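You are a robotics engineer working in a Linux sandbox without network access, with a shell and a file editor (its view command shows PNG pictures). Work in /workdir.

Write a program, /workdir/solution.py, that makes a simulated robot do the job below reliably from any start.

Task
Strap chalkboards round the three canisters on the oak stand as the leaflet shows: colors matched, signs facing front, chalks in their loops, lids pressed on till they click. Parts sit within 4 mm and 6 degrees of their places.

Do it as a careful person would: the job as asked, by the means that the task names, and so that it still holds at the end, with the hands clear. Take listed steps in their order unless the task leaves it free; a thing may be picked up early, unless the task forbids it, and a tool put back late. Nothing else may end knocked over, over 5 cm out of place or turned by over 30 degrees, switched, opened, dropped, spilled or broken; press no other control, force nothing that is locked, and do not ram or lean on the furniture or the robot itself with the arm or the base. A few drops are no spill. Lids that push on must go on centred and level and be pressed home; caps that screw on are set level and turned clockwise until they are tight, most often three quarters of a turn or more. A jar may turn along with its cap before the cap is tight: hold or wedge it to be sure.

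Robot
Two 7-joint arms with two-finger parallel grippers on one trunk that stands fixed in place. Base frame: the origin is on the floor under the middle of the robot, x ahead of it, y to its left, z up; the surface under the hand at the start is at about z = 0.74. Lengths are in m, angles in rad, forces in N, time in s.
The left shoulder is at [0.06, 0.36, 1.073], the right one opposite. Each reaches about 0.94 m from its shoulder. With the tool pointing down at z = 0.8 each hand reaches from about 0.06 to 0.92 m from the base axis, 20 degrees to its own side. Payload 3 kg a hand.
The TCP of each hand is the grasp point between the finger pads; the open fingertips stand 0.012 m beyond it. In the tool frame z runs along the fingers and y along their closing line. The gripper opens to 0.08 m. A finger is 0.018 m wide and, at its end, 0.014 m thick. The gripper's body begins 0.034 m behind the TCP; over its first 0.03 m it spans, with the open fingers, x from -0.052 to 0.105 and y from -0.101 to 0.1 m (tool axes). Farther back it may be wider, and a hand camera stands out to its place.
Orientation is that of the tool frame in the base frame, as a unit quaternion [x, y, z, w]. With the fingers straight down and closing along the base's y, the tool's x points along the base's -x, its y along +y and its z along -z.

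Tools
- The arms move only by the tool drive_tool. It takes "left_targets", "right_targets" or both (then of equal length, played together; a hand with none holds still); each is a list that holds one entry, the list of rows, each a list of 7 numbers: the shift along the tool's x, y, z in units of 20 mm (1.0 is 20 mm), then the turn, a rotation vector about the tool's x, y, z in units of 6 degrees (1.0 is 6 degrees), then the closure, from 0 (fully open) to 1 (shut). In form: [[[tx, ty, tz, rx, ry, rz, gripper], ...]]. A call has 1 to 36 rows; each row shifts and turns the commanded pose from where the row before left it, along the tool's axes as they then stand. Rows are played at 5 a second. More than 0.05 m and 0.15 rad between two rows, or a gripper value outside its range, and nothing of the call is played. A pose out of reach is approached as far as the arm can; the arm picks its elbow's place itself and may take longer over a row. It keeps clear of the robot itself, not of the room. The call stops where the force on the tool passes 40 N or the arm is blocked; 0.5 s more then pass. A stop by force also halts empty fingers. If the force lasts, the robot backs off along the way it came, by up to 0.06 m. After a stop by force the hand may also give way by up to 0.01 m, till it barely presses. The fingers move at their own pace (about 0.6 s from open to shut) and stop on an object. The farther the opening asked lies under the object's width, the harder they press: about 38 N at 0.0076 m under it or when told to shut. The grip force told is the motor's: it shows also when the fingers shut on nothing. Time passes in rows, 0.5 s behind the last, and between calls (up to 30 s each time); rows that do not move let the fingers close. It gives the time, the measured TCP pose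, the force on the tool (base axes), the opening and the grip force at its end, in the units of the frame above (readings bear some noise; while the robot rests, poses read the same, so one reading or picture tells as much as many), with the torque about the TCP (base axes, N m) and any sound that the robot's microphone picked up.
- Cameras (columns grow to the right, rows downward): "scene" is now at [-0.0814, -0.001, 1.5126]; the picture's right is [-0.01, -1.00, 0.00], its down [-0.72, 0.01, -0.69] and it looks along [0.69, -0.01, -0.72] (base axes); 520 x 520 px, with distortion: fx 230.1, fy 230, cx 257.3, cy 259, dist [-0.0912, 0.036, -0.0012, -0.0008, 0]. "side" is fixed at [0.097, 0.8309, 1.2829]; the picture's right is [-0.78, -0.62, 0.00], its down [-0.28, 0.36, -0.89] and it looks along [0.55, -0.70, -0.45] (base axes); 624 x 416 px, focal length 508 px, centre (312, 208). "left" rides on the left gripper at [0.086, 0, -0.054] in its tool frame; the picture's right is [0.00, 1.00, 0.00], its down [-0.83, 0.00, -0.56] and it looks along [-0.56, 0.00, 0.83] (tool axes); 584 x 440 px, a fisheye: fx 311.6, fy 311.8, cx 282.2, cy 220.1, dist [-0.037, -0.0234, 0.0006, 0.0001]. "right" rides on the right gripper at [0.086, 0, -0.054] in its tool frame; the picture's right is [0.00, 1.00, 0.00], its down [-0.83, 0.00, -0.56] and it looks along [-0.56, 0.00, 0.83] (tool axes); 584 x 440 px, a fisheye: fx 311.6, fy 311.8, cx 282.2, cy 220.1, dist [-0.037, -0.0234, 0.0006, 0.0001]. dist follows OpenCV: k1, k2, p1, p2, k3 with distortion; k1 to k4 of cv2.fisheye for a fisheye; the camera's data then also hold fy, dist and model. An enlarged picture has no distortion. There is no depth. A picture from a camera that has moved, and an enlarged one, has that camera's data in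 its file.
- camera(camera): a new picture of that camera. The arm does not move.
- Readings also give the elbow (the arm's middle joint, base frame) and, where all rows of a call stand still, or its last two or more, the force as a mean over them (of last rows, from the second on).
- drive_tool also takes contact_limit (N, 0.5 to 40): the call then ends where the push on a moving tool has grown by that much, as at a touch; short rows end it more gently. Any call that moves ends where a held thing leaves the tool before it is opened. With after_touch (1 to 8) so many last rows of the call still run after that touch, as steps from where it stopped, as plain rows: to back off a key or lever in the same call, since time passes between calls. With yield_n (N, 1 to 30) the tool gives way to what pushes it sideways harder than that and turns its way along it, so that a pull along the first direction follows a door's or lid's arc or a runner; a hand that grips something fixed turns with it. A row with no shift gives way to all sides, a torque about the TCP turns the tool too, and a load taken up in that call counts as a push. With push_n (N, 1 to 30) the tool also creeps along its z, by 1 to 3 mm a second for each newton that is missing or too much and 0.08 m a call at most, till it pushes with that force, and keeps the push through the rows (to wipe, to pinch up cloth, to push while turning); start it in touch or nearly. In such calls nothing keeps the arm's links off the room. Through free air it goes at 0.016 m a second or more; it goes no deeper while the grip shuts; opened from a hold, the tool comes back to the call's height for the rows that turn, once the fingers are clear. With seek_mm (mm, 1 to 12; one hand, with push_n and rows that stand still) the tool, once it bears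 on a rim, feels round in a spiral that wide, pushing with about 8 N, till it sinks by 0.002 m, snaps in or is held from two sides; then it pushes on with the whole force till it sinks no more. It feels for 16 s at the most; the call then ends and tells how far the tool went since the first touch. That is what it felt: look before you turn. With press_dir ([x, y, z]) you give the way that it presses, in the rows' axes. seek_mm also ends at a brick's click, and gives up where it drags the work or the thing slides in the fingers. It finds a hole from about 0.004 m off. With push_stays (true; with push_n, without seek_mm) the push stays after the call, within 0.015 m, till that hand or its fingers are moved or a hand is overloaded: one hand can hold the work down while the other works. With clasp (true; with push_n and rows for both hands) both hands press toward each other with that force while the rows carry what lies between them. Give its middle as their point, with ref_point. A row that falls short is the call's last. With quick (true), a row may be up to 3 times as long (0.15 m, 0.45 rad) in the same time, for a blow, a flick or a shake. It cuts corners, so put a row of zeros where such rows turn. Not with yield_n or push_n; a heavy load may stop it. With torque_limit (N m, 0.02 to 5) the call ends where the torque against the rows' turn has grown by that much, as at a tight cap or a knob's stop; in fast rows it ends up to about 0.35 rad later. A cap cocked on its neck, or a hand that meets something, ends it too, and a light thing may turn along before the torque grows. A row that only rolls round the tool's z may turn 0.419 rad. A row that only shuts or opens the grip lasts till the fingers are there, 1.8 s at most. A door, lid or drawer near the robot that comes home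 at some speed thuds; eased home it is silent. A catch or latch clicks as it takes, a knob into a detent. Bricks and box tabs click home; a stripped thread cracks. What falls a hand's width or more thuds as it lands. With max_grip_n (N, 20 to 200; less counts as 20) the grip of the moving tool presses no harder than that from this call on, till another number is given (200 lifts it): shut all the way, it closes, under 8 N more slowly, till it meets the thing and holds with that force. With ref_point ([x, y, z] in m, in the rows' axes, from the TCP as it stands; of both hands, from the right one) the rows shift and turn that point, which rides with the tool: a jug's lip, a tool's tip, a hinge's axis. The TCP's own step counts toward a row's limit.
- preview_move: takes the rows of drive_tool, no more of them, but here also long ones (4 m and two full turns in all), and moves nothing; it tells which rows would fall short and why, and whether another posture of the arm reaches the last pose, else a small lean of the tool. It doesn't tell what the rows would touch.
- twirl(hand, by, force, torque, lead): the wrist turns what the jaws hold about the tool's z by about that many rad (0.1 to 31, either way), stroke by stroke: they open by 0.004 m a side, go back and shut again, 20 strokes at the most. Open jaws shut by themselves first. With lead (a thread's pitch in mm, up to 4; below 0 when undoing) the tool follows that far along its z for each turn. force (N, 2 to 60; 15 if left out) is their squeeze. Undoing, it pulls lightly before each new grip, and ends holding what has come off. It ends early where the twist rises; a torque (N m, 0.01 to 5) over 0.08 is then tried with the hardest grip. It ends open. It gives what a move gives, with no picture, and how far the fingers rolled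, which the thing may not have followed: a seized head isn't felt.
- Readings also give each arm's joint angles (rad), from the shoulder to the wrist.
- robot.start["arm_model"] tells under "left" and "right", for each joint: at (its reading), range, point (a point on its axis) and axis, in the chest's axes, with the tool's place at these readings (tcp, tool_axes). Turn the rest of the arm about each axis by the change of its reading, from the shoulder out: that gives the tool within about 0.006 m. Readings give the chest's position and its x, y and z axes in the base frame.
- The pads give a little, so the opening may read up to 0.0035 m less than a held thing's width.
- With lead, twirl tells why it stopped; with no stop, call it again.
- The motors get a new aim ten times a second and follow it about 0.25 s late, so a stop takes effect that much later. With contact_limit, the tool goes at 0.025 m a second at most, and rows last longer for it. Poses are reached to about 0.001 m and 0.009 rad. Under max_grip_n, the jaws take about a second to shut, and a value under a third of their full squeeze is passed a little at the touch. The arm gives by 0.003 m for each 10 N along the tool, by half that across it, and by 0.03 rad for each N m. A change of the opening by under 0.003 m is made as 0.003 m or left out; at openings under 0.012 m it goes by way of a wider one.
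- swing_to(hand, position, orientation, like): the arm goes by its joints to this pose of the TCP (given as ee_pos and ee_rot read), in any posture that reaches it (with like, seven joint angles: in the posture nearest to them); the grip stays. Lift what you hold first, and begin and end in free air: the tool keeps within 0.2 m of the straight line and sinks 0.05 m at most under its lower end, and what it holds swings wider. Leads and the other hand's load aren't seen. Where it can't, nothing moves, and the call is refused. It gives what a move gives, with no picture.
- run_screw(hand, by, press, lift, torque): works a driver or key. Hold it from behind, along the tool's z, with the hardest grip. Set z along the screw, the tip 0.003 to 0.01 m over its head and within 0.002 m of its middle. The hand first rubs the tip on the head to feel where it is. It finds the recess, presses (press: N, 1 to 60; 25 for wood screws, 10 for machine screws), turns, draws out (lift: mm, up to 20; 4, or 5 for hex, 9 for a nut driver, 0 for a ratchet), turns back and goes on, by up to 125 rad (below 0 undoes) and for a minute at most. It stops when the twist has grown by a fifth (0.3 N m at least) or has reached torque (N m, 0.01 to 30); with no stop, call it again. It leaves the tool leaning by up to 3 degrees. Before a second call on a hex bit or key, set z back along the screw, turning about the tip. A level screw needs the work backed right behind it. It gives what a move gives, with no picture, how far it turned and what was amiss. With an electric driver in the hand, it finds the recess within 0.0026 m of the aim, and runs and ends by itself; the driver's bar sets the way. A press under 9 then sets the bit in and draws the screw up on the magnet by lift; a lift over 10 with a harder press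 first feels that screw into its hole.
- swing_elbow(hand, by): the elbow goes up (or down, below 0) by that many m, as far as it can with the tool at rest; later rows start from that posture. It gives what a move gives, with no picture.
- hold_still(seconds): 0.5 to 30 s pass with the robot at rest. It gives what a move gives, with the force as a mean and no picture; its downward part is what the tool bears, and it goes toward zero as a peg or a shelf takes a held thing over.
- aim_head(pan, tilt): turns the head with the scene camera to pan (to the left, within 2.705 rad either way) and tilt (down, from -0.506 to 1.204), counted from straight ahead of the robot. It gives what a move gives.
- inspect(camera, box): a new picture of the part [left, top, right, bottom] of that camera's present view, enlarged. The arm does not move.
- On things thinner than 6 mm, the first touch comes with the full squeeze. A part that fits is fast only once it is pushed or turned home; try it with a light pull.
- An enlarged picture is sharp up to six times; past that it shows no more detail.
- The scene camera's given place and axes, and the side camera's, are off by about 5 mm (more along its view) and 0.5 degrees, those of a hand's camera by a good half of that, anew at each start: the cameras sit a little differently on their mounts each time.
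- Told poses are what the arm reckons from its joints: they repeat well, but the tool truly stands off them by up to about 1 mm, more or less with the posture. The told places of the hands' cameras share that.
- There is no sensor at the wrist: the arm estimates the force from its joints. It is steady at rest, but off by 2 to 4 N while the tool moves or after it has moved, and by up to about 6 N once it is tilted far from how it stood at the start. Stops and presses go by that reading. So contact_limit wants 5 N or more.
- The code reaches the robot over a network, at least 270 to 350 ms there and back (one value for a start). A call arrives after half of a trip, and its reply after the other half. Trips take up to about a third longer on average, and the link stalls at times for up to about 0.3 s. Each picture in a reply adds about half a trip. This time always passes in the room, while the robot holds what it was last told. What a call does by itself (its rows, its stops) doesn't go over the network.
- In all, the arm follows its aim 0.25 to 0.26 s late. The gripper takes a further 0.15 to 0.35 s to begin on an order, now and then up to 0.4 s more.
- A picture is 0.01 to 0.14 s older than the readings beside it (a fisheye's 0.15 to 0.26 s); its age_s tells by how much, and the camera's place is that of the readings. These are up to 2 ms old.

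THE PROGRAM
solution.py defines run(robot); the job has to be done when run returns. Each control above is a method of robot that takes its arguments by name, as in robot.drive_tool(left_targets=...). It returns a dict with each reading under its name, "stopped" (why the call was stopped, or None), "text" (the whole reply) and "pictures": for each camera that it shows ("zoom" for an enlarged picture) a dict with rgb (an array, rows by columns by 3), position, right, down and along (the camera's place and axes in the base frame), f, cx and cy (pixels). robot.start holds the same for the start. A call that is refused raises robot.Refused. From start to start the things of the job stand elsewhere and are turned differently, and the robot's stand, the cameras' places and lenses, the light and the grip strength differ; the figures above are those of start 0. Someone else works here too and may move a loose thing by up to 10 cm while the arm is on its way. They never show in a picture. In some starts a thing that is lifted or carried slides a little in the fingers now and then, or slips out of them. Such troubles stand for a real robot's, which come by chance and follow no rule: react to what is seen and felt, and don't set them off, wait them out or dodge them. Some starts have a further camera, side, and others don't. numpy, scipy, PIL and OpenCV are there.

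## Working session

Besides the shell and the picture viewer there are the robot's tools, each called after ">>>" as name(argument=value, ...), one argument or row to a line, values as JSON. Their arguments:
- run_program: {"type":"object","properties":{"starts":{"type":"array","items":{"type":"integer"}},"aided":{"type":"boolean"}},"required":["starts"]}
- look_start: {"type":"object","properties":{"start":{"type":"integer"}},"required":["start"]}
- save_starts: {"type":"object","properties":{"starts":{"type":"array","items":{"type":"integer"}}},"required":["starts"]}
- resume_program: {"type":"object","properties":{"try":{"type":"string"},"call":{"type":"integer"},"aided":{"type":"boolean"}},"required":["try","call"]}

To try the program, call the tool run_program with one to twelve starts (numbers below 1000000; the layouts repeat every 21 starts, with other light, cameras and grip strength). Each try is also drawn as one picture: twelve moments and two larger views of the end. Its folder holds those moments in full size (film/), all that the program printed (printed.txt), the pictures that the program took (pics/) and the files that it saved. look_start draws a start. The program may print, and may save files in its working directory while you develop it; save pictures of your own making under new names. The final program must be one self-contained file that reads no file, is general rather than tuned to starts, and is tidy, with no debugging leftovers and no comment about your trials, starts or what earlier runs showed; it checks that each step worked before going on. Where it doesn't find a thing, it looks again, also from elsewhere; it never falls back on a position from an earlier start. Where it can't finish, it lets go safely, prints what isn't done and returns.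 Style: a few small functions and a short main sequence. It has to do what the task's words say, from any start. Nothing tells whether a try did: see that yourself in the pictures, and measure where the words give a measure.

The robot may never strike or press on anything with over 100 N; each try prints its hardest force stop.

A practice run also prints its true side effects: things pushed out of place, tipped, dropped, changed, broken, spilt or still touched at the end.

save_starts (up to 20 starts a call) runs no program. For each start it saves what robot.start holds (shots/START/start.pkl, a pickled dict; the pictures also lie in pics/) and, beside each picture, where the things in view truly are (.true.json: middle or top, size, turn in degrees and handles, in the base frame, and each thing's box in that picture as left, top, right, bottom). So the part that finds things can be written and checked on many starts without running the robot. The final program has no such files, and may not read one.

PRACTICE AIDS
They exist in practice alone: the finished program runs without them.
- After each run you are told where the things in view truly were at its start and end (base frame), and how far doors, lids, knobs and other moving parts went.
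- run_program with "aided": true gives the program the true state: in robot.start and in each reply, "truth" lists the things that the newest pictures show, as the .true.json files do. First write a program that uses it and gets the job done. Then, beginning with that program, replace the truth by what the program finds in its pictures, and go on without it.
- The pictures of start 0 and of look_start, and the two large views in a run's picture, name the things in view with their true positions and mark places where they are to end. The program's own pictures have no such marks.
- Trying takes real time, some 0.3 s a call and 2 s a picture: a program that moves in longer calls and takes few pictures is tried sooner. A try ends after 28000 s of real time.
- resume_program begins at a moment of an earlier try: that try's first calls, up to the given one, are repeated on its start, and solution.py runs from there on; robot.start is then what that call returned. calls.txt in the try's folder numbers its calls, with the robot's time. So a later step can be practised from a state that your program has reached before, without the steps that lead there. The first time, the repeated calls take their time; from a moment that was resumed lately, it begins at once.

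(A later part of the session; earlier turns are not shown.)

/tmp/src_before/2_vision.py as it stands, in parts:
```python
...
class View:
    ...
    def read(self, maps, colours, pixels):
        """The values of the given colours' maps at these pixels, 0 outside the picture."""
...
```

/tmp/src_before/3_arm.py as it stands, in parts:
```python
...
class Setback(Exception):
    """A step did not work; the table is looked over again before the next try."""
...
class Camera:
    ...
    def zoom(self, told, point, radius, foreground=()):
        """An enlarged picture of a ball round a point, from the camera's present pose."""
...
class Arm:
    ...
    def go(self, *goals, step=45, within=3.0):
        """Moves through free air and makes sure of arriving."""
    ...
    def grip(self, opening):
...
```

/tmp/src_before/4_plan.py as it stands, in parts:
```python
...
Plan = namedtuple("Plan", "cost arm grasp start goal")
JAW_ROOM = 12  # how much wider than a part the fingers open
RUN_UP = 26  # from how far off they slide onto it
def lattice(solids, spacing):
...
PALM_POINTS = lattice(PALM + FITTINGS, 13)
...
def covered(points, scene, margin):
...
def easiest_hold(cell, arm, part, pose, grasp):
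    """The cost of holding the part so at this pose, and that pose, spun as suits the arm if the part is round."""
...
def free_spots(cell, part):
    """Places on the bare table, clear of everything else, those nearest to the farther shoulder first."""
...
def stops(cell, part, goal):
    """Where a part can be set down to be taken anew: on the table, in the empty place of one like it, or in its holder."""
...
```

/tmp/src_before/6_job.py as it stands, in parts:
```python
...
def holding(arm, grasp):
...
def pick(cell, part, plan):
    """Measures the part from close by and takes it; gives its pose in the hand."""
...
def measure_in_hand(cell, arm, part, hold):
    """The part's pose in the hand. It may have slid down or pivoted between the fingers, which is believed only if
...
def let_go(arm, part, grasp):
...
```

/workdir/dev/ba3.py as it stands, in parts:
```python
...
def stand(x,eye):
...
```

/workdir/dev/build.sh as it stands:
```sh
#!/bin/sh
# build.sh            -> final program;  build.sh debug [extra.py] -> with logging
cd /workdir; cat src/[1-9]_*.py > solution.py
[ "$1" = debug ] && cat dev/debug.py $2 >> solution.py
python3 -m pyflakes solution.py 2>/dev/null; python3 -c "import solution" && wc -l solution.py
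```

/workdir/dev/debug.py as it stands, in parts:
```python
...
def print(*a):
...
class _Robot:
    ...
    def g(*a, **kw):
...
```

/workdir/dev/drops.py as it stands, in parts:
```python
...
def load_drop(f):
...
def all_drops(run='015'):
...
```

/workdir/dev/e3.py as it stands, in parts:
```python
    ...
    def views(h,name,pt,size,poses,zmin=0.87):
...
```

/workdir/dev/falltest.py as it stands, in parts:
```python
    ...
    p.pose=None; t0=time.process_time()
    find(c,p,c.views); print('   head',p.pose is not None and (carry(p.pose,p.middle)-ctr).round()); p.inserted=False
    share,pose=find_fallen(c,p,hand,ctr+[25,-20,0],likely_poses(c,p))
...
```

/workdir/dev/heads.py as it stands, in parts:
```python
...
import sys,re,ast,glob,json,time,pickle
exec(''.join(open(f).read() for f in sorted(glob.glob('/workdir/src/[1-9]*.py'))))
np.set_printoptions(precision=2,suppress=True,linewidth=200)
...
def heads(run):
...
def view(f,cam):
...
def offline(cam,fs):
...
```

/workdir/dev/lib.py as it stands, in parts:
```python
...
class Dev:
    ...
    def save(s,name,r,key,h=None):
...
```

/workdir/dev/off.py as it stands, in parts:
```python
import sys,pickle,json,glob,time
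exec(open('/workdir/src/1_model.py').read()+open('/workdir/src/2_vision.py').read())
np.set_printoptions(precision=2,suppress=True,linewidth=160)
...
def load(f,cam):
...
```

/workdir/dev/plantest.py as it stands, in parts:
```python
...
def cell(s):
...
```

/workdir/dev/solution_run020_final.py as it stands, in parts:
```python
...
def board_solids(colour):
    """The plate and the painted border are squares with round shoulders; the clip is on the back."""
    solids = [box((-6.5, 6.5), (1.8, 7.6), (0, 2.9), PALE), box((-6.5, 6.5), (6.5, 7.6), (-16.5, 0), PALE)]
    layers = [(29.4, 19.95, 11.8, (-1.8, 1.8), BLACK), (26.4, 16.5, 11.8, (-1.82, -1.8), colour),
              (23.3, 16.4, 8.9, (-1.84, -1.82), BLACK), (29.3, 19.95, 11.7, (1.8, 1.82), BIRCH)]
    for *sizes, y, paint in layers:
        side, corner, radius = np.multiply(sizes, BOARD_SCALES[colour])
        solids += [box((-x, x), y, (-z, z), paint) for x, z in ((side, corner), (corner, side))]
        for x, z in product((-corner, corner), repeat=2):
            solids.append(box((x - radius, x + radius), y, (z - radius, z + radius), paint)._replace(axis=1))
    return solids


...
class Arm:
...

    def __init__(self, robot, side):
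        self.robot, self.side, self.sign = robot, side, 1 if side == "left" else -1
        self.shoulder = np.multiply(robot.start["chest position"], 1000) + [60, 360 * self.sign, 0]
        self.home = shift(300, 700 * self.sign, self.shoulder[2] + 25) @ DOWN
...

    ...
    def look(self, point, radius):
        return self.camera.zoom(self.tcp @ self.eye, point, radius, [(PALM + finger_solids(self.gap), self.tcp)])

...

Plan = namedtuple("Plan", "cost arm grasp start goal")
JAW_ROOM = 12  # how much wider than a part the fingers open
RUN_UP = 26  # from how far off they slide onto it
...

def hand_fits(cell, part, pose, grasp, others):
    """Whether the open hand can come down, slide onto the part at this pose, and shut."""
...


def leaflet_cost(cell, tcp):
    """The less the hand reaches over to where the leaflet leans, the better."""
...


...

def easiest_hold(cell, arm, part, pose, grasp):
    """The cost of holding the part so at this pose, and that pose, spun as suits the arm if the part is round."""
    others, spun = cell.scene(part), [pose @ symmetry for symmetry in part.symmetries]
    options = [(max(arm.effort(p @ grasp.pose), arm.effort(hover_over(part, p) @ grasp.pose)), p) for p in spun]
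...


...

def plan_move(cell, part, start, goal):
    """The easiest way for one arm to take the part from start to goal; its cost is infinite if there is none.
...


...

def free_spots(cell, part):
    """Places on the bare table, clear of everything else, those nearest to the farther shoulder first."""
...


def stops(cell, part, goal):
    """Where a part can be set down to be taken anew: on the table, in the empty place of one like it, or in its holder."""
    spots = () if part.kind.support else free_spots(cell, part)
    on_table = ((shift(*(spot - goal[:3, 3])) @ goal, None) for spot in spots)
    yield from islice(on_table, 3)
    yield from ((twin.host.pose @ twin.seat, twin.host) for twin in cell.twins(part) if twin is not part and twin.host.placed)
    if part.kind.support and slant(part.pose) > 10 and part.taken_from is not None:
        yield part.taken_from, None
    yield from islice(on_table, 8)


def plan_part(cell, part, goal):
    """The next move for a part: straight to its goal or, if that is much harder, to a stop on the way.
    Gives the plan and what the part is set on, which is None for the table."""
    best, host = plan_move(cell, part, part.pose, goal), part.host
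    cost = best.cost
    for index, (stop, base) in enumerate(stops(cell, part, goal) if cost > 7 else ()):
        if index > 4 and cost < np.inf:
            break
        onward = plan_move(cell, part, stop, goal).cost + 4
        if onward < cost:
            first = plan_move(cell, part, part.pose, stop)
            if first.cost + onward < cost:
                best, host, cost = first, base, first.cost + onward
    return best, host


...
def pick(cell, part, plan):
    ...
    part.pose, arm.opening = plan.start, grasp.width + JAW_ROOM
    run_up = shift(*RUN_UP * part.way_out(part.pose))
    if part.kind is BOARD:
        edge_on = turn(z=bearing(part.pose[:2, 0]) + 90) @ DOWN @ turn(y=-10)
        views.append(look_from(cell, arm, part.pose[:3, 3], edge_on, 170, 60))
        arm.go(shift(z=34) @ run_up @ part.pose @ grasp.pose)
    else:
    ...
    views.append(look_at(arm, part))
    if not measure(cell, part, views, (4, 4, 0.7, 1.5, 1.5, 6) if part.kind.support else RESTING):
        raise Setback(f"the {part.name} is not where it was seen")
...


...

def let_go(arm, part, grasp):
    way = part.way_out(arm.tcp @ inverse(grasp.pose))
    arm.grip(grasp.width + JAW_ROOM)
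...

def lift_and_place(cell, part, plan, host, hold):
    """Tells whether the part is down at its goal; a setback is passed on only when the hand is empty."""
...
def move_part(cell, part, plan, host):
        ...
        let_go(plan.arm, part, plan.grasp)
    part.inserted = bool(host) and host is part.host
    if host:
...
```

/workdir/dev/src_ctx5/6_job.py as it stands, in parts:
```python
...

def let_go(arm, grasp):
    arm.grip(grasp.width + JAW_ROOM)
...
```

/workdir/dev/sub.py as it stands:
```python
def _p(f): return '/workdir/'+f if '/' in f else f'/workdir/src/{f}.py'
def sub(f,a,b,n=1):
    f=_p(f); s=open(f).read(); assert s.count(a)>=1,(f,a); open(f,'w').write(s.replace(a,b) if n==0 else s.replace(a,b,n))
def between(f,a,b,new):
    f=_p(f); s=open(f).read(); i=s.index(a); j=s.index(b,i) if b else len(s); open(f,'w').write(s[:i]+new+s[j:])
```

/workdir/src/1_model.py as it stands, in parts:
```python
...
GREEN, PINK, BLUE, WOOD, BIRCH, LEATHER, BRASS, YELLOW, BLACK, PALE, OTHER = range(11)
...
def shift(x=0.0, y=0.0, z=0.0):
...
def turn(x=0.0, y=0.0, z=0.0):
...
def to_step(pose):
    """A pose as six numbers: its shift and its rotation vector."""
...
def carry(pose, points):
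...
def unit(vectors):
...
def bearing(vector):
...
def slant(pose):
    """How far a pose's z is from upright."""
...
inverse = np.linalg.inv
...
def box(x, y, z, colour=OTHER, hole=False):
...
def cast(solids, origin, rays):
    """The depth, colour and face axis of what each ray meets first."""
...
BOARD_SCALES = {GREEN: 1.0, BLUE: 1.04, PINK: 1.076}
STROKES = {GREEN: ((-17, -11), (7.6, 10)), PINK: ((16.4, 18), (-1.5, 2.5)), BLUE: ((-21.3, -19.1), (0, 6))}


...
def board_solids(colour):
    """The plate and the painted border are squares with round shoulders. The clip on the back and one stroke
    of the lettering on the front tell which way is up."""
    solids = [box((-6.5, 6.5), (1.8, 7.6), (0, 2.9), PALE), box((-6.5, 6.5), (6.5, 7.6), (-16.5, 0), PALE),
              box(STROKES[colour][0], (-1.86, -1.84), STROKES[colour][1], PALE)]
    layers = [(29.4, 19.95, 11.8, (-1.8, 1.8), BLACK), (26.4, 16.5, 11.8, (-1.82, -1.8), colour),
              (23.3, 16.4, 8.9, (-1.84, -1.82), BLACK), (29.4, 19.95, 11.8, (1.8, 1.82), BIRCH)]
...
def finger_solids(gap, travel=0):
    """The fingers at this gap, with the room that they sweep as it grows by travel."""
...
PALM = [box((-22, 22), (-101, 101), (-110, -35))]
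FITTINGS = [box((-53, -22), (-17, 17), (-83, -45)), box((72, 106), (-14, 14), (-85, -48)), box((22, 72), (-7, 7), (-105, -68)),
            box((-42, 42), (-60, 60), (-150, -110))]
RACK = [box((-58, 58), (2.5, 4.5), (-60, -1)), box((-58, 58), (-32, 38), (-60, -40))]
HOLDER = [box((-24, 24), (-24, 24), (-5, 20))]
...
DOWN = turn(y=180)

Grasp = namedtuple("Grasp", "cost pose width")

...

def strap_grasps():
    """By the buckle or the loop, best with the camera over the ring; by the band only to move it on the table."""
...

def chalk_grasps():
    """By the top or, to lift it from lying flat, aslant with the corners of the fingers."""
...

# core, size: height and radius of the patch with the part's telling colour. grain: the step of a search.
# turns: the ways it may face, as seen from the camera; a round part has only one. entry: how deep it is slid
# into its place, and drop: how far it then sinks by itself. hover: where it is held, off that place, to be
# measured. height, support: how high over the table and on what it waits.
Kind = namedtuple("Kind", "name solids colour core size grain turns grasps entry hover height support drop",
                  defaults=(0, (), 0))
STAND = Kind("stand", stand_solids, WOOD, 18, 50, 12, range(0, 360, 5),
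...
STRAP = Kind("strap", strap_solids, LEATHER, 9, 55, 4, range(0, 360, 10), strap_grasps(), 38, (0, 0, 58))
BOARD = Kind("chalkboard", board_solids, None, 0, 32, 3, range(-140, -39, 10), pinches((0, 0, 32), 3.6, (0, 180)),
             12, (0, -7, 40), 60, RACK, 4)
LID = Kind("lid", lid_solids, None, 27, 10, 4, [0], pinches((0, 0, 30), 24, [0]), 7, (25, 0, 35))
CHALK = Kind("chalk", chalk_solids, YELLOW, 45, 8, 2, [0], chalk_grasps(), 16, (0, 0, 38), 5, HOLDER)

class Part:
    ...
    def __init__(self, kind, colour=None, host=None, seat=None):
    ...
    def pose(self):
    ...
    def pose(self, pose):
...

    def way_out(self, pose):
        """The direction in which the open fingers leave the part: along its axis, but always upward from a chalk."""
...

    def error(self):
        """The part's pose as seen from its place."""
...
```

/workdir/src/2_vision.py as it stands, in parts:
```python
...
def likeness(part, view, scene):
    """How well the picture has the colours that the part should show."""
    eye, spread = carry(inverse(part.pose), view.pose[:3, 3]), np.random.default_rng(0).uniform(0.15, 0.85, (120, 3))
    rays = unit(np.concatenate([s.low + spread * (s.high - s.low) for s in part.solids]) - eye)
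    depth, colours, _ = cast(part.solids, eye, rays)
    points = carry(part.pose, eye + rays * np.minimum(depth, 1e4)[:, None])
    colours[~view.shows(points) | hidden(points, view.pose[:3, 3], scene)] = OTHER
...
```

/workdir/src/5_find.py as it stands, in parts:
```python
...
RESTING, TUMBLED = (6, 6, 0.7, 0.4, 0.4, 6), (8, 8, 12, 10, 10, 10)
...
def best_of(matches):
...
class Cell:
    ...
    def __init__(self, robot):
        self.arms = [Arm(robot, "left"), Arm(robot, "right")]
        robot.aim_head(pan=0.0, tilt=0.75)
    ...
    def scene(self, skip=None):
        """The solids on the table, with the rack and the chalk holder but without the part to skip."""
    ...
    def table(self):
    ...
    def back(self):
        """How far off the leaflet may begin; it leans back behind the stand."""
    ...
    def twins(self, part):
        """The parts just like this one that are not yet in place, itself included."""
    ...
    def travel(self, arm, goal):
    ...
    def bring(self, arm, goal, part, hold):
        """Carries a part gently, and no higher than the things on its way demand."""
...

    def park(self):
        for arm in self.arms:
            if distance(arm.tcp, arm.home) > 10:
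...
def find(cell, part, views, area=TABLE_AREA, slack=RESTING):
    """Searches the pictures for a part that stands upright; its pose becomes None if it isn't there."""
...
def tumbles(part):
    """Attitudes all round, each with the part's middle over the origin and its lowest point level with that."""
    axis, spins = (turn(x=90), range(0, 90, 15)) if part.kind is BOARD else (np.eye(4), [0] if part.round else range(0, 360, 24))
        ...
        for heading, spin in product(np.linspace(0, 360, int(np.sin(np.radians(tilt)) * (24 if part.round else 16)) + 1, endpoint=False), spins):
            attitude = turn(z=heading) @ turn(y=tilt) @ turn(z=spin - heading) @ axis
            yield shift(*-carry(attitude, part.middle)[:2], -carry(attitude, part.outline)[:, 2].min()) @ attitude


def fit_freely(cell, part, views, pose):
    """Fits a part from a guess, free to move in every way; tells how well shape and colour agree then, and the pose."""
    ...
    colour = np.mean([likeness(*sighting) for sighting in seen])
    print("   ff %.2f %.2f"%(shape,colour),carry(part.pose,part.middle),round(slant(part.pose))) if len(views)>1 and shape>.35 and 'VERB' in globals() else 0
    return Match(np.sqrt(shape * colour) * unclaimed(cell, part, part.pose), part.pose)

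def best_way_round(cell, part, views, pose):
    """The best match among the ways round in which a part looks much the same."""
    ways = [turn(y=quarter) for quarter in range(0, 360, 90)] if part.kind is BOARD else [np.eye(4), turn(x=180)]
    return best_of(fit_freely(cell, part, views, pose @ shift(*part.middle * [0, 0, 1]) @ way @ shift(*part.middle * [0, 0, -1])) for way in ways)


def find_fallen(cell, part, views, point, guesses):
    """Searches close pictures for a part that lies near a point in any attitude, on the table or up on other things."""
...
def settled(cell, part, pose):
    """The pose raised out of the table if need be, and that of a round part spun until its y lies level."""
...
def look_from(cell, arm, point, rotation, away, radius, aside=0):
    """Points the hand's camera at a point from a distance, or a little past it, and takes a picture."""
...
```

View /tmp/a.png

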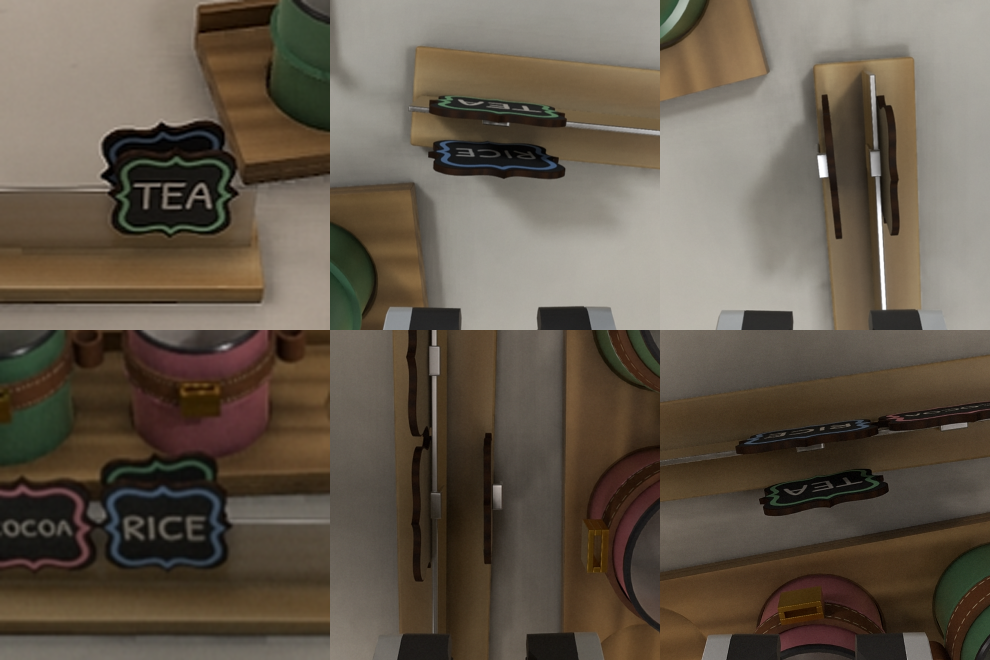

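```bash
cd /workdir; sed -i "s/find(c,p,c.views); print('   head',p.pose is not None and (carry(p.pose,p.middle)-ctr).round()); p.inserted=False/find(c,p,c.views); p.inserted=False/" dev/falltest.py; export OMP_NUM_THREADS=1; (timeout 560 python3 dev/falltest.py 0 10 > /tmp/o1 2>&1 &  (timeout 280 python3 dev/falltest.py 10 15; timeout 280 python3 dev/falltest.py 27 31) > /tmp/o2 2>&1; wait); cat /tmp/o1 /tmp/o2
```

```text
0 canister (green) share 0.81 cpu 9 true -100.0 24 got -1 23 off [-0.7 -0.1  1.1]
1 canister (green) share 0.90 cpu 9 true -103.0 21 got -77 20 off [ 0.1 -0.9 -1. ]
2 canister (pink) share 0.86 cpu 9 true -138.0 85 got 0 85 off [ 0.5 -0.7 -0.5]
3 canister (pink) share 0.87 cpu 10 true 129.0 85 got -54 85 off [-0.2 -0.9  0.4]
4 canister (green) share 0.88 cpu 9 true -101.0 20 got -85 20 off [-1.   0.6 -0.9]
5 chalk (pink) share 0.96 cpu 2 true -145.0 90 got 36 92 off [ 1.3  0.5 -3.3]
6 chalk (blue) share 0.97 cpu 2 true -83.0 0 got -121 85 off [-38.8 -34.4 -49.2]
7 chalk (blue) share 0.94 cpu 3 true -97.0 110 got 67 113 off [-0.4 -0.  -1.7]
8 chalk (blue) share 0.95 cpu 2 true -90.0 0 got -18 179 off [ 1.5 -0.3 -3.5]
9 chalk (blue) share 0.79 cpu 2 true -37.0 90 got -35 88 off [-0.4  1.3 -0.5]
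10 chalk (pink) share 0.87 cpu 3 true -39.0 90 got 151 93 off [ 1.  -1.5 -3.1]
11 chalk (green) share 0.88 cpu 2 true 167.0 90 got -32 86 off [-1.3 -0.1  1.4]
12 chalk (pink) share 0.85 cpu 2 true -26.0 90 got 148 92 off [0.6 0.1 2.7]
13 chalk (blue) share 0.92 cpu 2 true 136.0 115 got 48 115 off [-0.7  1.4 -1.4]
14 chalk (blue) share 0.95 cpu 2 true -92.0 90 got -91 90 off [-1.1  0.9 -0.1]
27 lid (green) share 0.90 cpu 6 true 19.0 24 got -71 24 off [ 0.5 -0.8 -1.4]
28 strap (pink) share 0.89 cpu 23 true -82.0 15 got -83 14 off [-0.5 -0.5  0.1]
29 strap (green) share 0.81 cpu 22 true -90.0 17 got -90 17 off [ 0.2 -1.9 -0.6]
30 strap (pink) share 0.82 cpu 26 true -87.0 13 got -87 13 off [0.6 1.7 0.6]
```

```bash
cd /workdir; cat dev/headtest.py; export OMP_NUM_THREADS=1; (timeout 560 python3 dev/headtest.py runs/019_start* > /tmp/o1 2>&1 &  timeout 560 python3 dev/headtest.py runs/014_start* > /tmp/o2 2>&1; wait); cat /tmp/o1 /tmp/o2 | cut -c1-150
```

```text
exec(open('/workdir/dev/heads.py').read())
from layouts import truth
for run in sys.argv[1:]:
    cam,T=heads(run); s=int(run.split('start')[1])%21
    if s==20 or len(T)<2: continue
    TT=truth(s)
    for k in (0,1):
        if k==0: m=cam.mount; cam.mount=np.eye(4)
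        else: cam.mount=m
        c=offline(cam,T[k]); globals()['photograph_table']=lambda c:None; t=time.time(); survey(c); o=[]
        for p in c.parts:
            ts=[t for t in TT if t['name'].endswith(p.kind.name) and (p.kind.colour is not None or COLOUR_NAMES[p.colour] in t['name'])]
            if p.pose is None: o.append(p.name+' None'); continue
            if not ts: continue
            ctr=carry(p.pose,p.middle); t_=min(ts,key=lambda t:np.hypot(*(ctr[:2]-np.array(t['centre'][:2])*1e3)))
            d=np.hypot(*(ctr[:2]-np.array(t_['centre'][:2])*1e3)); a=0 if p.round else (bearing(p.pose[:2,0])-t_['yaw']+180)%360-180
            if d>(7 if k else 22) or abs(a)>8: o.append('%s %.0f/%.0f'%(p.name,d,a))
        print(run[-11:],k,'%.0fs'%(time.time()-t),o,flush=True)
019_start40 0 16s []
019_start40 1 17s []
019_start42 0 18s []
019_start42 1 17s []
019_start43 0 18s ['stand 24/1', 'canister (green) 23/0', 'canister (pink) 26/0', 'strap (green) 25/-0', 'strap (pink) 29/-0', 'lid (green) 26/0', 'li
019_start43 1 18s []
019_start44 0 17s []
019_start44 1 16s []
019_start45 0 17s []
019_start45 1 16s []
019_start46 0 18s ['chalkboard (green) 14/-17']
019_start46 1 18s []
019_start47 0 20s []
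019_start47 1 18s []
019_start48 0 18s []
019_start48 1 18s []
019_start49 0 19s []
019_start49 1 18s []
019_start50 0 17s []
019_start50 1 17s []
019_start51 0 18s []
019_start51 1 18s []
014_start10 0 18s []
014_start10 1 19s []
014_start11 0 16s ['chalkboard (green) None', 'chalkboard (blue) 7/-16']
014_start11 1 16s []
014_start14 0 18s []
014_start14 1 19s []
014_start15 0 18s []
014_start15 1 18s ['strap (green) 70/1']
014_start16 0 18s ['strap (pink) 26/-1', 'strap (blue) 24/0', 'chalkboard (green) 18/-9']
014_start16 1 18s []
014_start17 0 17s []
014_start17 1 18s []
014_start18 0 17s []
014_start18 1 18s []
014_start19 0 18s []
014_start19 1 19s []
014_start22 0 19s ['lid (green) 22/0']
014_start22 1 20s []
/014_start3 0 18s ['chalkboard (blue) 7/-16']
/014_start3 1 18s ['chalkboard (blue) 7/-16']
014_start38 0 18s []
014_start38 1 17s []
/014_start5 0 19s []
/014_start5 1 18s []
```

```bash
cd /workdir; cat > /tmp/b5.py <<'E'
exec(open('/workdir/dev/heads.py').read().replace("/workdir/src/",__import__('sys').argv[1]))
cam,T=heads('runs/014_start3'); c=offline(cam,T[1])
_r=refine
def refine(cell,part,views,*a,**k):
    b=part.pose; s=_r(cell,part,views,*a,**k); print('  ',to_step(b)[[0,1,5]],'%.2f'%s,to_step(part.pose)[[0,1,5]]); return s
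for p in c.parts[7:10]: print(p.name); find(c,p,c.views); print(to_step(p.pose))
E
export OMP_NUM_THREADS=1; python3 /tmp/b5.py /workdir/src/; python3 /tmp/b5.py /workdir/dev/src_run019/ | tail -8
```

```text
chalkboard (green)
   [564.   -84.   -77.33] 0.91 [564.69 -83.81 -79.25]
   [ 567.   -132.    -81.45] 0.00 [ 567.   -132.    -81.45]
   [ 603.   -114.    -49.39] 0.00 [ 603.   -114.    -49.39]
   [ 540.    -93.   -118.43] 0.00 [ 540.    -93.   -118.43]
   [591.   -87.   -77.29] 0.00 [591.   -87.   -77.29]
   [645.  222.  -82.8] 0.00 [645.  222.  -82.8]
[564.69 -83.81 799.98   0.1   -0.06 -79.25]
chalkboard (pink)
   [525.   123.   -78.31] 0.73 [525.54 122.4  -79.05]
   [525.   123.   -78.32] 0.73 [525.55 122.4  -79.04]
   [549.   132.   -57.96] 0.00 [549.   132.   -57.96]
   [558.   129.   -78.38] 0.00 [558.   129.   -78.38]
   [792.   240.   -94.47] 0.00 [792.   240.   -94.47]
   [660.   180.   -36.16] 0.00 [660.   180.   -36.16]
[525.54 122.4  799.95   0.2   -0.17 -79.05]
chalkboard (blue)
   [537.    18.   -98.18] 0.65 [539.08  18.77 -95.27]
   [ 564.     15.   -118.52] 0.00 [ 564.     15.   -118.52]
   [ 543.    213.   -120.92] 0.00 [ 543.    213.   -120.92]
   [ 531.    183.   -113.11] 0.00 [ 531.    183.   -113.11]
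   [ 531.    183.   -113.12] 0.00 [ 531.    183.   -113.12]
   [528.   246.   -57.75] 0.00 [528.   246.   -57.75]
[539.08  18.77 799.99   0.01  -0.   -95.27]
   [555.   135.   -47.81] 0.00 [555.   135.   -47.81]
   [732.   231.   -73.97] 0.00 [732.   231.   -73.97]
   [762.   240.   -73.94] 0.00 [762.   240.   -73.94]
[525.48 122.4  799.95   0.22  -0.17 -79.08]
chalkboard (blue)
   [546.   18.  -78.2] 0.88 [545.05  19.27 -79.07]
   [573.    18.   -98.28] 0.00 [573.    18.   -98.28]
[545.05  19.27 799.95   0.13  -0.09 -79.07]
```

```bash
cd /workdir; cat > /tmp/e.py <<'E'
exec(open('/workdir/dev/sub.py').read())
sub('1_model','''    """The plate and the painted border are squares with round shoulders. The clip on the back and one stroke
    of the lettering on the front tell which way is up."""
    solids = [box((-6.5, 6.5), (1.8, 7.6), (0, 2.9), PALE), box((-6.5, 6.5), (6.5, 7.6), (-16.5, 0), PALE),
              box(STROKES[colour][0], (-1.86, -1.84), STROKES[colour][1], PALE)]
''','''    """The plate and the painted border are squares with round shoulders; the clip is on the back."""
    solids = [box((-6.5, 6.5), (1.8, 7.6), (0, 2.9), PALE), box((-6.5, 6.5), (6.5, 7.6), (-16.5, 0), PALE)]
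''')
sub('1_model','''STROKES = {GREEN: ((-17, -11), (7.6, 10)), PINK: ((16.4, 18), (-1.5, 2.5)), BLUE: ((-21.3, -19.1), (0, 6))}
''','''# One stroke of each board's lettering, to tell which way is up.
STROKES = {GREEN: box((-17, -11), (-2, -1.9), (7.6, 10), PALE), PINK: box((16.4, 18), (-2, -1.9), (-1.5, 2.5), PALE),
           BLUE: box((-21.3, -19.1), (-2, -1.9), (0, 6), PALE)}
''')
sub('2_vision','''    eye, spread = carry(inverse(part.pose), view.pose[:3, 3]), np.random.default_rng(0).uniform(0.15, 0.85, (120, 3))
    rays = unit(np.concatenate([s.low + spread * (s.high - s.low) for s in part.solids]) - eye)
    depth, colours, _ = cast(part.solids, eye, rays)
''','''    solids = [*part.solids, STROKES[part.colour]] if part.kind is BOARD else part.solids
    eye, spread = carry(inverse(part.pose), view.pose[:3, 3]), np.random.default_rng(0).uniform(0.15, 0.85, (120, 3))
    rays = unit(np.concatenate([s.low + spread * (s.high - s.low) for s in solids]) - eye)
    depth, colours, _ = cast(solids, eye, rays)
''')
E
python3 /tmp/e.py; export OMP_NUM_THREADS=1; python3 /tmp/b5.py /workdir/src/ | tail -8
```

```text
[525.53 122.4  799.95   0.21  -0.17 -79.06]
chalkboard (blue)
   [540.    18.   -68.19] 0.90 [544.53  19.28 -77.46]
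   [ 567.     15.   -118.53] 0.00 [ 567.     15.   -118.53]
   [477.   225.   -77.76] 0.00 [477.   225.   -77.76]
   [525.   261.   -76.44] 0.00 [525.   261.   -76.44]
   [492.   177.   -72.58] 0.00 [492.   177.   -72.58]
[544.53  19.28 800.06   0.04  -0.02 -77.46]
```

```bash
cd /workdir; cat > /tmp/e.py <<'E'
exec(open('/workdir/dev/sub.py').read())
between('1_model','Grasp = namedtuple','def strap_grasps','''Grasp = namedtuple("Grasp", "cost pose width above")


def pinches(point, width, headings, cost=0, back=(0, 0), leans=(0, 10, 18, 26, 34, 42), above=np.eye(4)):
    """Grasps from above at a point of a part, all given in the frame above. A hand that leans about its closing line
    reaches farther; it then holds a little higher and farther back, to keep the fingers' corners clear."""
    return [Grasp(cost + (lean / 15) ** 2, above @ shift(*np.add(point, min(abs(lean) / 7, 4) * np.array([*back, 0.75])))
                  @ turn(z=heading) @ DOWN @ turn(y=lean), width, above)
            for heading in headings for lean in sorted({*leans, *np.negative(leans)})]


''')
between('1_model','def chalk_grasps','# core, size','''def flat_pinches(point, width, heading, above):
    """Grasps for a part that lies flat. The first is square to it, with the camera on the side that heading gives."""
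    return sorted(pinches(point, width, (heading, heading + 180), 8, leans=(0, 14, 28), above=above), key=lambda g: g.cost)


BY_EDGES = [grasp for quarter, depth in product(range(0, 360, 90), (7.5, 10))
            for grasp in flat_pinches((0, -20.5, depth), 66, 90, turn(y=quarter) @ turn(x=90))]
BY_CLIP = flat_pinches((0, 7, 14.6), 13.5, -90, turn(x=-90)) + flat_pinches((0, 7, 14.6), 19.5, 0, turn(x=-90))
BY_SIDES = flat_pinches((-20, 0, 8.2), 10, 180, turn(y=90)) + flat_pinches((-30.7, 0, 8.2), 61.4, 90, turn(y=90))

''')
sub('1_model','''# measured. height, support: how high over the table and on what it waits.
Kind = namedtuple("Kind", "name solids colour core size grain turns grasps entry hover height support drop",
                  defaults=(0, (), 0))''','''# measured. height, support: how high over the table and on what it waits. offers: the grasps by which it is
# lifted from lying flat and held out to the other hand.
Kind = namedtuple("Kind", "name solids colour core size grain turns grasps entry hover height support drop offers",
                  defaults=(0, (), 0, ()))''')
sub('1_model','''range(-140, -39, 10), pinches((0, 0, 32), 3.6, (0, 180)),
             12, (0, -7, 40), 60, RACK, 4)''','''range(-140, -39, 10),
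             pinches((0, 0, 32), 3.6, (0, 180)) + BY_EDGES + BY_CLIP, 12, (0, -7, 40), 60, RACK, 4, (BY_EDGES[0], BY_CLIP[0]))''')
sub('1_model','''[0], chalk_grasps(), 16, (0, 0, 38), 5, HOLDER)''','''[0],
             pinches((0, 0, 57), 10, [0]) + BY_SIDES, 16, (0, 0, 38), 5, HOLDER, 0, BY_SIDES[:1])''')
between('1_model','    def way_out','    def error','''    def resting(self, attitude):
        """The pose in this attitude with the part's middle over the origin and its lowest point level with that."""
        return shift(*-carry(attitude, self.middle)[:2], -carry(attitude, self.outline)[:, 2].min()) @ attitude

''')
sub('5_find','''    """Attitudes all round, each with the part's middle over the origin and its lowest point level with that."""''','''    """The part resting on the origin in attitudes all round."""''')
sub('5_find','''            attitude = turn(z=heading) @ turn(y=tilt) @ turn(z=spin - heading) @ axis
            yield shift(*-carry(attitude, part.middle)[:2], -carry(attitude, part.outline)[:, 2].min()) @ attitude
''','''            yield part.resting(turn(z=heading) @ turn(y=tilt) @ turn(z=spin - heading) @ axis)
''')
sub('5_find','''    print("   ff %.2f %.2f"%(shape,colour),carry(part.pose,part.middle),round(slant(part.pose))) if len(views)>1 and shape>.35 and 'VERB' in globals() else 0
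''','')
sub('5_find','''    return best_of(fit_freely(cell, part, views, pose @ shift(*part.middle * [0, 0, 1]) @ way @ shift(*part.middle * [0, 0, -1])) for way in ways)
''','''    return best_of(fit_freely(cell, part, views, pose @ shift(z=part.middle[2]) @ way @ shift(z=-part.middle[2])) for way in ways)
''')
sub('5_find','''    def park(self):
        for arm in self.arms:''','''    def park(self, *arms):
        for arm in arms or self.arms:''')

sub('4_plan','''Plan = namedtuple("Plan", "cost arm grasp start goal")
''','''Plan = namedtuple("Plan", "cost arm grasp start goal onward", defaults=[None] * 5)
''')
between('4_plan','def hand_fits','def leaflet_cost','''def way_out(pose, grasp):
    """The direction in which the open fingers leave a part at this pose."""
    return (pose @ grasp.above)[:3, 2]


def hand_fits(cell, part, pose, grasp, others):
    """Whether the open hand can come down, slide onto the part at this pose, and shut."""
    palm, opened, shutting = (carry(inverse(grasp.above) @ grasp.pose, points) for points in (
        PALM_POINTS, lattice(finger_solids(grasp.width + JAW_ROOM), 4), lattice(finger_solids(grasp.width, JAW_ROOM), 4)))
    own, others, way = [(part.solids, inverse(grasp.above))], others + cell.table, way_out(pose, grasp)
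    steps = [shift(*back * way) @ pose @ grasp.above for back in ((0, RUN_UP / 2, RUN_UP) if way[2] < 0.99 else [0])]
    return not (any(covered(carry(step, palm), others, 4.5) or covered(carry(step, shutting), others, 0.5) for step in steps)
                or covered(palm, own, 4.5) or covered(opened, own, 0))


''')
sub('4_plan','''def easiest_hold(cell, arm, part, pose, grasp):''','''def easiest_hold(cell, arm, part, pose, grasp, beside=()):''')
sub('4_plan','''others, spun = cell.scene(part), [pose''','''others, spun = [*cell.scene(part), *beside], [pose''')
between('4_plan','def plan_move','def free_spots','''def cheapest(plans):
    return min([Plan(np.inf), *plans], key=lambda plan: plan.cost)


def plan_move(cell, part, start, goal, arms=None, grasps=None, beside=()):
    """The easiest way for one arm to take the part from start, with more solids beside it there, to goal.
    Its cost is infinite if there is none. A way that has failed before costs more."""
    best = Plan(np.inf)
    for grasp, arm in product(sorted(grasps or part.kind.grasps, key=lambda g: g.cost), arms or cell.arms):
        cost = grasp.cost + 2 * sum(plan.arm is arm and plan.grasp is grasp for plan in part.failures)
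        if cost < best.cost:
            setting, end = easiest_hold(cell, arm, part, goal, grasp)
            if cost + setting < best.cost:
                taking, begin = easiest_hold(cell, arm, part, start, grasp, beside)
                best = cheapest([best, Plan(cost + setting + taking, arm, grasp, begin, end)])
    return best


def plan_way(cell, part, start, goal):
    """One move or, for a part that lies flat, two: one hand holds it out aslant, and the other takes it on from there."""
    plans = [plan_move(cell, part, start, goal)]
    for (giver, taker), offer in product((cell.arms, cell.arms[::-1]), part.kind.offers):
        meeting = shift(430, 0, cell.level + 260) @ turn(x=-45 * giver.sign) @ turn(z=-90 * giver.sign) @ DOWN
        first = plan_move(cell, part, start, meeting @ inverse(offer.pose), [giver], [offer])
        if first.arm:
            hand = PALM + FITTINGS + finger_solids(offer.width, JAW_ROOM), first.goal @ offer.pose
            onward = plan_move(cell, part, first.goal, goal, [taker], beside=[hand])
            plans.append(first._replace(cost=first.cost + onward.cost, onward=onward))
    return cheapest(plans)


def plan_turn(cell, stand):
    """The easiest way to turn the stand on its spot until it faces the robot, more or less."""
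    body, others, plans = lattice(stand.solids, 12), cell.scene(stand), []
    for aside in range(-25, 26, 5):
        goal = shift(*stand.pose[:3, 3]) @ turn(z=aside - 90)
        if not covered(carry(goal, body), others, 5):
            plan = plan_move(cell, stand, stand.pose, goal)
            plans.append(plan._replace(cost=plan.cost + abs(aside) / 40))
    return cheapest(plans)


''')
between('4_plan','def stops','','''def stops(cell, part, goal):
    """Where a part can be set down to be taken anew: on the table or in the empty place of one like it.
    Those that don't stand by themselves go on the table only if they have fallen, and then flat."""
    attitudes = [DOWN @ inverse(offer.pose) for offer in part.kind.offers if slant(part.pose) > 20] if part.kind.support else [goal]
    spots = free_spots(cell, part) if attitudes else ()
    on_table = ((shift(*spot) @ part.resting(attitude), None) for spot in spots for attitude in attitudes)
    yield from islice(on_table, 3)
    yield from ((twin.host.pose @ twin.seat, twin.host) for twin in cell.twins(part) if twin is not part and twin.host.placed)
    yield from islice(on_table, 12)


def plan_part(cell, part, goal):
    """The next move for a part: straight to its goal or, if that is much harder, to a stop on the way.
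    Gives the plan and what the part is set on, which is None for the table."""
    best, host = plan_way(cell, part, part.pose, goal), part.host
    cost = best.cost
    for index, (stop, base) in enumerate(stops(cell, part, goal) if cost > 7 else ()):
        if index > 4 and cost < np.inf:
            break
        onward = plan_way(cell, part, stop, goal).cost + 4
        if onward < cost:
            first = plan_move(cell, part, part.pose, stop)
            if first.cost + onward < cost:
                best, host, cost = first, base, first.cost + onward
    return best, host
''')

sub('6_job','''    run_up = shift(*RUN_UP * part.way_out(part.pose))
    if part.kind is BOARD:
        edge_on = turn(z=bearing(part.pose[:2, 0]) + 90) @ DOWN @ turn(y=-10)
        views.append(look_from(cell, arm, part.pose[:3, 3], edge_on, 170, 60))''','''    run_up, upright = shift(*RUN_UP * way_out(part.pose, grasp)), slant(part.pose) < 20
    if part.kind is BOARD and upright:
        facing = turn(z=bearing(part.pose[:2, 0]) + 90) @ DOWN @ turn(y=-10)
        views.append(look_from(cell, arm, part.pose[:3, 3], facing, 170, 60))''')
sub('6_job','''(4, 4, 0.7, 1.5, 1.5, 6) if part.kind.support else RESTING''','''(4, 4, 0.7, 1.5, 1.5, 6) if part.kind.support else RESTING''')
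sub('6_job','''    way = part.way_out(arm.tcp @ inverse(grasp.pose))''','''    way = way_out(arm.tcp @ inverse(grasp.pose), grasp)''')
sub('6_job','def let_go(arm, part, grasp)','def let_go(arm, grasp)')
between('6_job','def lift_and_place','    part.inserted = bool(host)','''def withdraw(cell, plan):
    plan.arm.grip(plan.grasp.width + JAW_ROOM)
    plan.arm.go(plan.arm.aim @ shift(z=-90), step=15)
    cell.park(plan.arm)


def hand_over(cell, part, plan, hold):
    """Holds the part out until the other hand has it too; gives its pose in that hand."""
    giver, onward = plan.arm, plan.onward
    cell.bring(giver, plan.goal @ inverse(hold), part, hold)
    start = giver.tcp @ measure_in_hand(cell, giver, part, hold) @ inverse(plan.goal) @ onward.start
    try:
        cell.travel(onward.arm, start @ shift(z=130) @ onward.grasp.pose)
        return pick(cell, part, onward._replace(start=start))
    except Setback:
        withdraw(cell, onward)
        raise


def lift_and(action, cell, part, plan, *details):
    """Lifts the part and gives the result of an action with it; a setback is passed on only when the hand is empty."""
    try:
        plan.arm.go(shift(z=5) @ plan.arm.aim, shift(z=45) @ plan.arm.aim, step=12)
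        return action(cell, part, plan, *details)
    except Setback as setback:
        if not holding(plan.arm, plan.grasp):
            raise
        print("Setback:", setback)
        return None


def move_part(cell, part, plan, host):
    """Takes a part and sets it down as planned; if that fails, it is put back."""
    try:
        hold, origin = pick(cell, part, plan), part.pose
        if plan.onward and (taken := lift_and(hand_over, cell, part, plan, hold)) is not None:
            first, plan, hold, origin = plan, plan.onward, taken, part.taken_from
            withdraw(cell, first)
        if plan.onward or not lift_and(place, cell, part, plan, host, hold):
            lift_and(place, cell, part, plan._replace(goal=origin), None, hold)
            raise Setback(f"the {part.name} would not go into its place")
    except Setback:
        part.failures.append(plan)
        raise
    finally:
        part.left_at = plan.arm.tcp[:3, 3]
        let_go(plan.arm, plan.grasp)
''')
sub('3_arm','''        return self.camera.zoom(self.tcp @ self.eye, point, radius, [(PALM + finger_solids(self.gap), self.tcp)])''',
'''        hands = [(PALM + finger_solids(arm.gap), arm.tcp) for arm in self.both]
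        return self.camera.zoom(self.tcp @ self.eye, point, radius, hands)''')
sub('3_arm','''    def __init__(self, robot, side):
        self.robot, self.side, self.sign = robot, side, 1 if side == "left" else -1''','''    def __init__(self, robot, side, both):
        self.robot, self.side, self.sign, self.both = robot, side, 1 if side == "left" else -1, both''')
sub('5_find','''        self.arms = [Arm(robot, "left"), Arm(robot, "right")]''','''        self.arms = []
        self.arms += [Arm(robot, side, self.arms) for side in ("left", "right")]''')
E
python3 /tmp/e.py; dev/build.sh; cat dev/lyingplan.py
```

```text
1388 solution.py
exec(open('/workdir/dev/drops2.py').read())
def lean(g): return round(np.degrees(np.arcsin(g.pose[2,0])))
for f,pose in pickle.load(open('/workdir/dev/lying.pkl','rb')):
    c,p,_,r=load_drop(f)
    if p.kind.name not in sys.argv[1:] or slant(pose)>150: continue
    if p.kind.support and p.taken_from is None: p.taken_from=p.pose
    p.pose=pose=settled(c,p,pose); goal=shift(z=p.kind.drop)@p.host.pose@p.seat; t=time.time()
    def ok(pose): return ' '.join(a.side[0]+':'+','.join(sorted({str(lean(g)) for g in p.kind.grasps if (abs(lean(g))>30 or slant(p.pose)<40) and easiest_hold(c,a,p,pose,g)[0]<np.inf})) for a in c.arms)
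    print(f[-24:],p.name,carry(pose,p.middle).round(),'tilt %.0f az %.0f'%(slant(pose),bearing(pose[:2,2])),'| start',ok(pose),'| goal',ok(goal) if p.kind is CHALK else '',end=' | ')
    pl,host=plan_part(c,p,goal); print('PLAN %.1f'%pl.cost,pl.arm and (pl.arm.side,lean(pl.grasp),host and host.name),end=' ')
    if p.kind is CANISTER:
        for q in c.parts:
            if q.kind is CANISTER and q is not p: q.pose=q.host.pose@q.seat
        print('| others placed',ok(pose),end='')
    print(' %.0fs'%(time.time()-t),flush=True)
```

```bash
cd /workdir; cat > dev/flatplan.py <<'E'
# flatplan.py i... : plans for the flat chalks and boards of run 015 (poses cached in dev/flat/)
exec(open('/workdir/dev/drops.py').read())
import os; os.makedirs('/workdir/dev/flat',exist_ok=True)
fs=all_drops()
def gname(g): return '%g/%d'%(g.width,round(np.degrees(np.arcsin((inverse(g.above)@g.pose)[2,0]))))
def show(pl): return 'none' if pl.arm is None else f'{pl.arm.side[0]} {gname(pl.grasp)}'+(' > '+show(pl.onward) if pl.onward else ' to %s'%pl.goal[:3,3].round())
for i in sys.argv[1:]:
    if i=='51':
        c,p,_,r=load_drop('/workdir/runs/019_start51/hunt_419.pkl')
    else:
        c,p,hand,r=load_drop(fs[int(i)]); ctr=np.array(r['truth']['centre'])*1e3; f=f'/workdir/dev/flat/{i}.npy'
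        for q in c.parts:
            if q is not p and q.kind is p.kind and not q.placed and q.taken_from is not None: q.pose=None
        if not os.path.exists(f):
            p.pose=None; np.save(f,best_way_round(c,p,hand,find_fallen(c,p,hand,ctr+[25,-20,0],[]).pose).pose)
        p.pose=settled(c,p,np.load(f))
    if not c.views: c.bare=lambda pts: pts[:,0].min()>380
    goal=shift(z=p.kind.drop)@p.host.pose@p.seat; t=time.time()
    pl,host=plan_part(c,p,goal)
    n=sum(easiest_hold(c,a,p,p.pose,g)[0]<np.inf for a in c.arms for g in p.kind.grasps)
    print(i,p.name,carry(p.pose,p.middle).round(),'tilt %.0f az %.0f'%(slant(p.pose),bearing(p.pose[:2,2])),'stand',to_step(c.stand.pose)[[0,1,5]].round(),n,'holds | cost %.1f'%pl.cost,show(pl),'%.0fs'%(time.time()-t),flush=True)
E
export OMP_NUM_THREADS=1; (timeout 560 python3 dev/flatplan.py 51 5 6 7 9 10 11 12 13 14 15 16 > /tmp/o1 2>&1 &  timeout 560 python3 dev/flatplan.py 17 19 20 21 22 24 25 26 > /tmp/o2 2>&1; wait); cat /tmp/o1 /tmp/o2
```

```text
51 chalk (green) [ 610. -154.  745.] tilt 91 az -94 stand [ 690. -144.  -85.] 0 holds | cost inf none 207s
5 chalk (pink) [ 700. -189.  746.] tilt 92 az 125 stand [802.  19. -97.] 10 holds | cost 8.1 r 61.4/0 to [ 613. -341.  745.] 19s
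6 chalk (blue) [ 700. -189.  747.] tilt 85 az 125 stand [802.  19. -97.] 2 holds | cost 11.5 r 61.4/28 to [ 613. -341.  745.] 20s
7 chalk (blue) [ 663. -345.  757.] tilt 113 az 162 stand [ 741. -311.  -80.] 2 holds | cost 11.9 r 10/-14 to [611. 249. 745.] 30s
9 chalk (blue) [ 772. -299.  746.] tilt 88 az 54 stand [811. -84. -93.] 2 holds | cost 13.5 r 10/-28 to [ 798. -253.  865.] 12s
10 chalk (pink) [ 669. -240.  746.] tilt 93 az -129 stand [ 754. -136.  -90.] 0 holds | cost inf none 88s
11 chalk (green) [675.  -6. 747.] tilt 86 az 77 stand [748.  35. -87.] 0 holds | cost inf none 92s
12 chalk (pink) [ 626. -140.  748.] tilt 92 az -115 stand [748.  35. -87.] 4 holds | cost 11.3 r 10/0 > l 10/10 to [747. -18. 803.] 20s
13 chalk (blue) [ 647. -458.  757.] tilt 115 az -45 stand [ 845. -416. -110.] 7 holds | cost 13.1 r 10/28 to [ 786. -574.  864.] 16s
14 chalk (blue) [ 614. -235.  745.] tilt 90 az -2 stand [776. -72. -89.] 22 holds | cost 12.9 r 10/28 to [ 774. -241.  865.] 13s
17 chalkboard (blue) [ 583. -142.  746.] tilt 89 az 170 stand [725. -31. -90.] 0 holds | cost inf none 13s
19 chalkboard (blue) [714. -56. 764.] tilt 91 az 17 stand [754. -95. -89.] 44 holds | cost 9.0 l 66/0 > r 3.6/0 to [ 696. -212.  823.] 4s
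20 chalkboard (blue) [ 722. -104.  750.] tilt 73 az 10 stand [811. -84. -93.] 2 holds | cost 12.1 r 66/28 to [571. 216. 748.] 5s
21 chalkboard (pink) [612.  11. 746.] tilt 102 az 9 stand [ 752. -137.  -90.] 0 holds | cost inf none 14s
22 chalkboard (blue) [ 676. -177.  751.] tilt 69 az 3 stand [ 752. -137.  -90.] 0 holds | cost inf none 14s
24 chalkboard (pink) [687.   2. 752.] tilt 72 az -5 stand [776. -72. -89.] 0 holds | cost inf none 13s
25 chalkboard (blue) [623. -79. 755.] tilt 72 az 179 stand [776. -72. -89.] 6 holds | cost 8.3 r 13.5/0 to [516. 188. 742.] 6s
26 chalkboard (blue) [609. -94. 757.] tilt 87 az -43 stand [ 690. -141.  -85.] 0 holds | cost inf none 15s
```

```bash
cd /workdir
cat /tmp/o1 /tmp/o2 | cut -c1-170; pgrep -fa flatplan; wc -l src/*.py
```

```text
51 chalk (green) [ 610. -154.  745.] tilt 91 az -94 stand [ 690. -144.  -85.] 0 holds | cost inf none 207s
5 chalk (pink) [ 700. -189.  746.] tilt 92 az 125 stand [802.  19. -97.] 10 holds | cost 8.1 r 61.4/0 to [ 613. -341.  745.] 19s
6 chalk (blue) [ 700. -189.  747.] tilt 85 az 125 stand [802.  19. -97.] 2 holds | cost 11.5 r 61.4/28 to [ 613. -341.  745.] 20s
7 chalk (blue) [ 663. -345.  757.] tilt 113 az 162 stand [ 741. -311.  -80.] 2 holds | cost 11.9 r 10/-14 to [611. 249. 745.] 30s
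9 chalk (blue) [ 772. -299.  746.] tilt 88 az 54 stand [811. -84. -93.] 2 holds | cost 13.5 r 10/-28 to [ 798. -253.  865.] 12s
10 chalk (pink) [ 669. -240.  746.] tilt 93 az -129 stand [ 754. -136.  -90.] 0 holds | cost inf none 88s
11 chalk (green) [675.  -6. 747.] tilt 86 az 77 stand [748.  35. -87.] 0 holds | cost inf none 92s
12 chalk (pink) [ 626. -140.  748.] tilt 92 az -115 stand [748.  35. -87.] 4 holds | cost 11.3 r 10/0 > l 10/10 to [747. -18. 803.] 20s
13 chalk (blue) [ 647. -458.  757.] tilt 115 az -45 stand [ 845. -416. -110.] 7 holds | cost 13.1 r 10/28 to [ 786. -574.  864.] 16s
14 chalk (blue) [ 614. -235.  745.] tilt 90 az -2 stand [776. -72. -89.] 22 holds | cost 12.9 r 10/28 to [ 774. -241.  865.] 13s
17 chalkboard (blue) [ 583. -142.  746.] tilt 89 az 170 stand [725. -31. -90.] 0 holds | cost inf none 13s
19 chalkboard (blue) [714. -56. 764.] tilt 91 az 17 stand [754. -95. -89.] 44 holds | cost 9.0 l 66/0 > r 3.6/0 to [ 696. -212.  823.] 4s
20 chalkboard (blue) [ 722. -104.  750.] tilt 73 az 10 stand [811. -84. -93.] 2 holds | cost 12.1 r 66/28 to [571. 216. 748.] 5s
21 chalkboard (pink) [612.  11. 746.] tilt 102 az 9 stand [ 752. -137.  -90.] 0 holds | cost inf none 14s
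22 chalkboard (blue) [ 676. -177.  751.] tilt 69 az 3 stand [ 752. -137.  -90.] 0 holds | cost inf none 14s
24 chalkboard (pink) [687.   2. 752.] tilt 72 az -5 stand [776. -72. -89.] 0 holds | cost inf none 13s
25 chalkboard (blue) [623. -79. 755.] tilt 72 az 179 stand [776. -72. -89.] 6 holds | cost 8.3 r 13.5/0 to [516. 188. 742.] 6s
26 chalkboard (blue) [609. -94. 757.] tilt 87 az -43 stand [ 690. -141.  -85.] 0 holds | cost inf none 15s
  319 src/1_model.py
  210 src/2_vision.py
  124 src/3_arm.py
  158 src/4_plan.py
  320 src/5_find.py
  257 src/6_job.py
 1388 total
```

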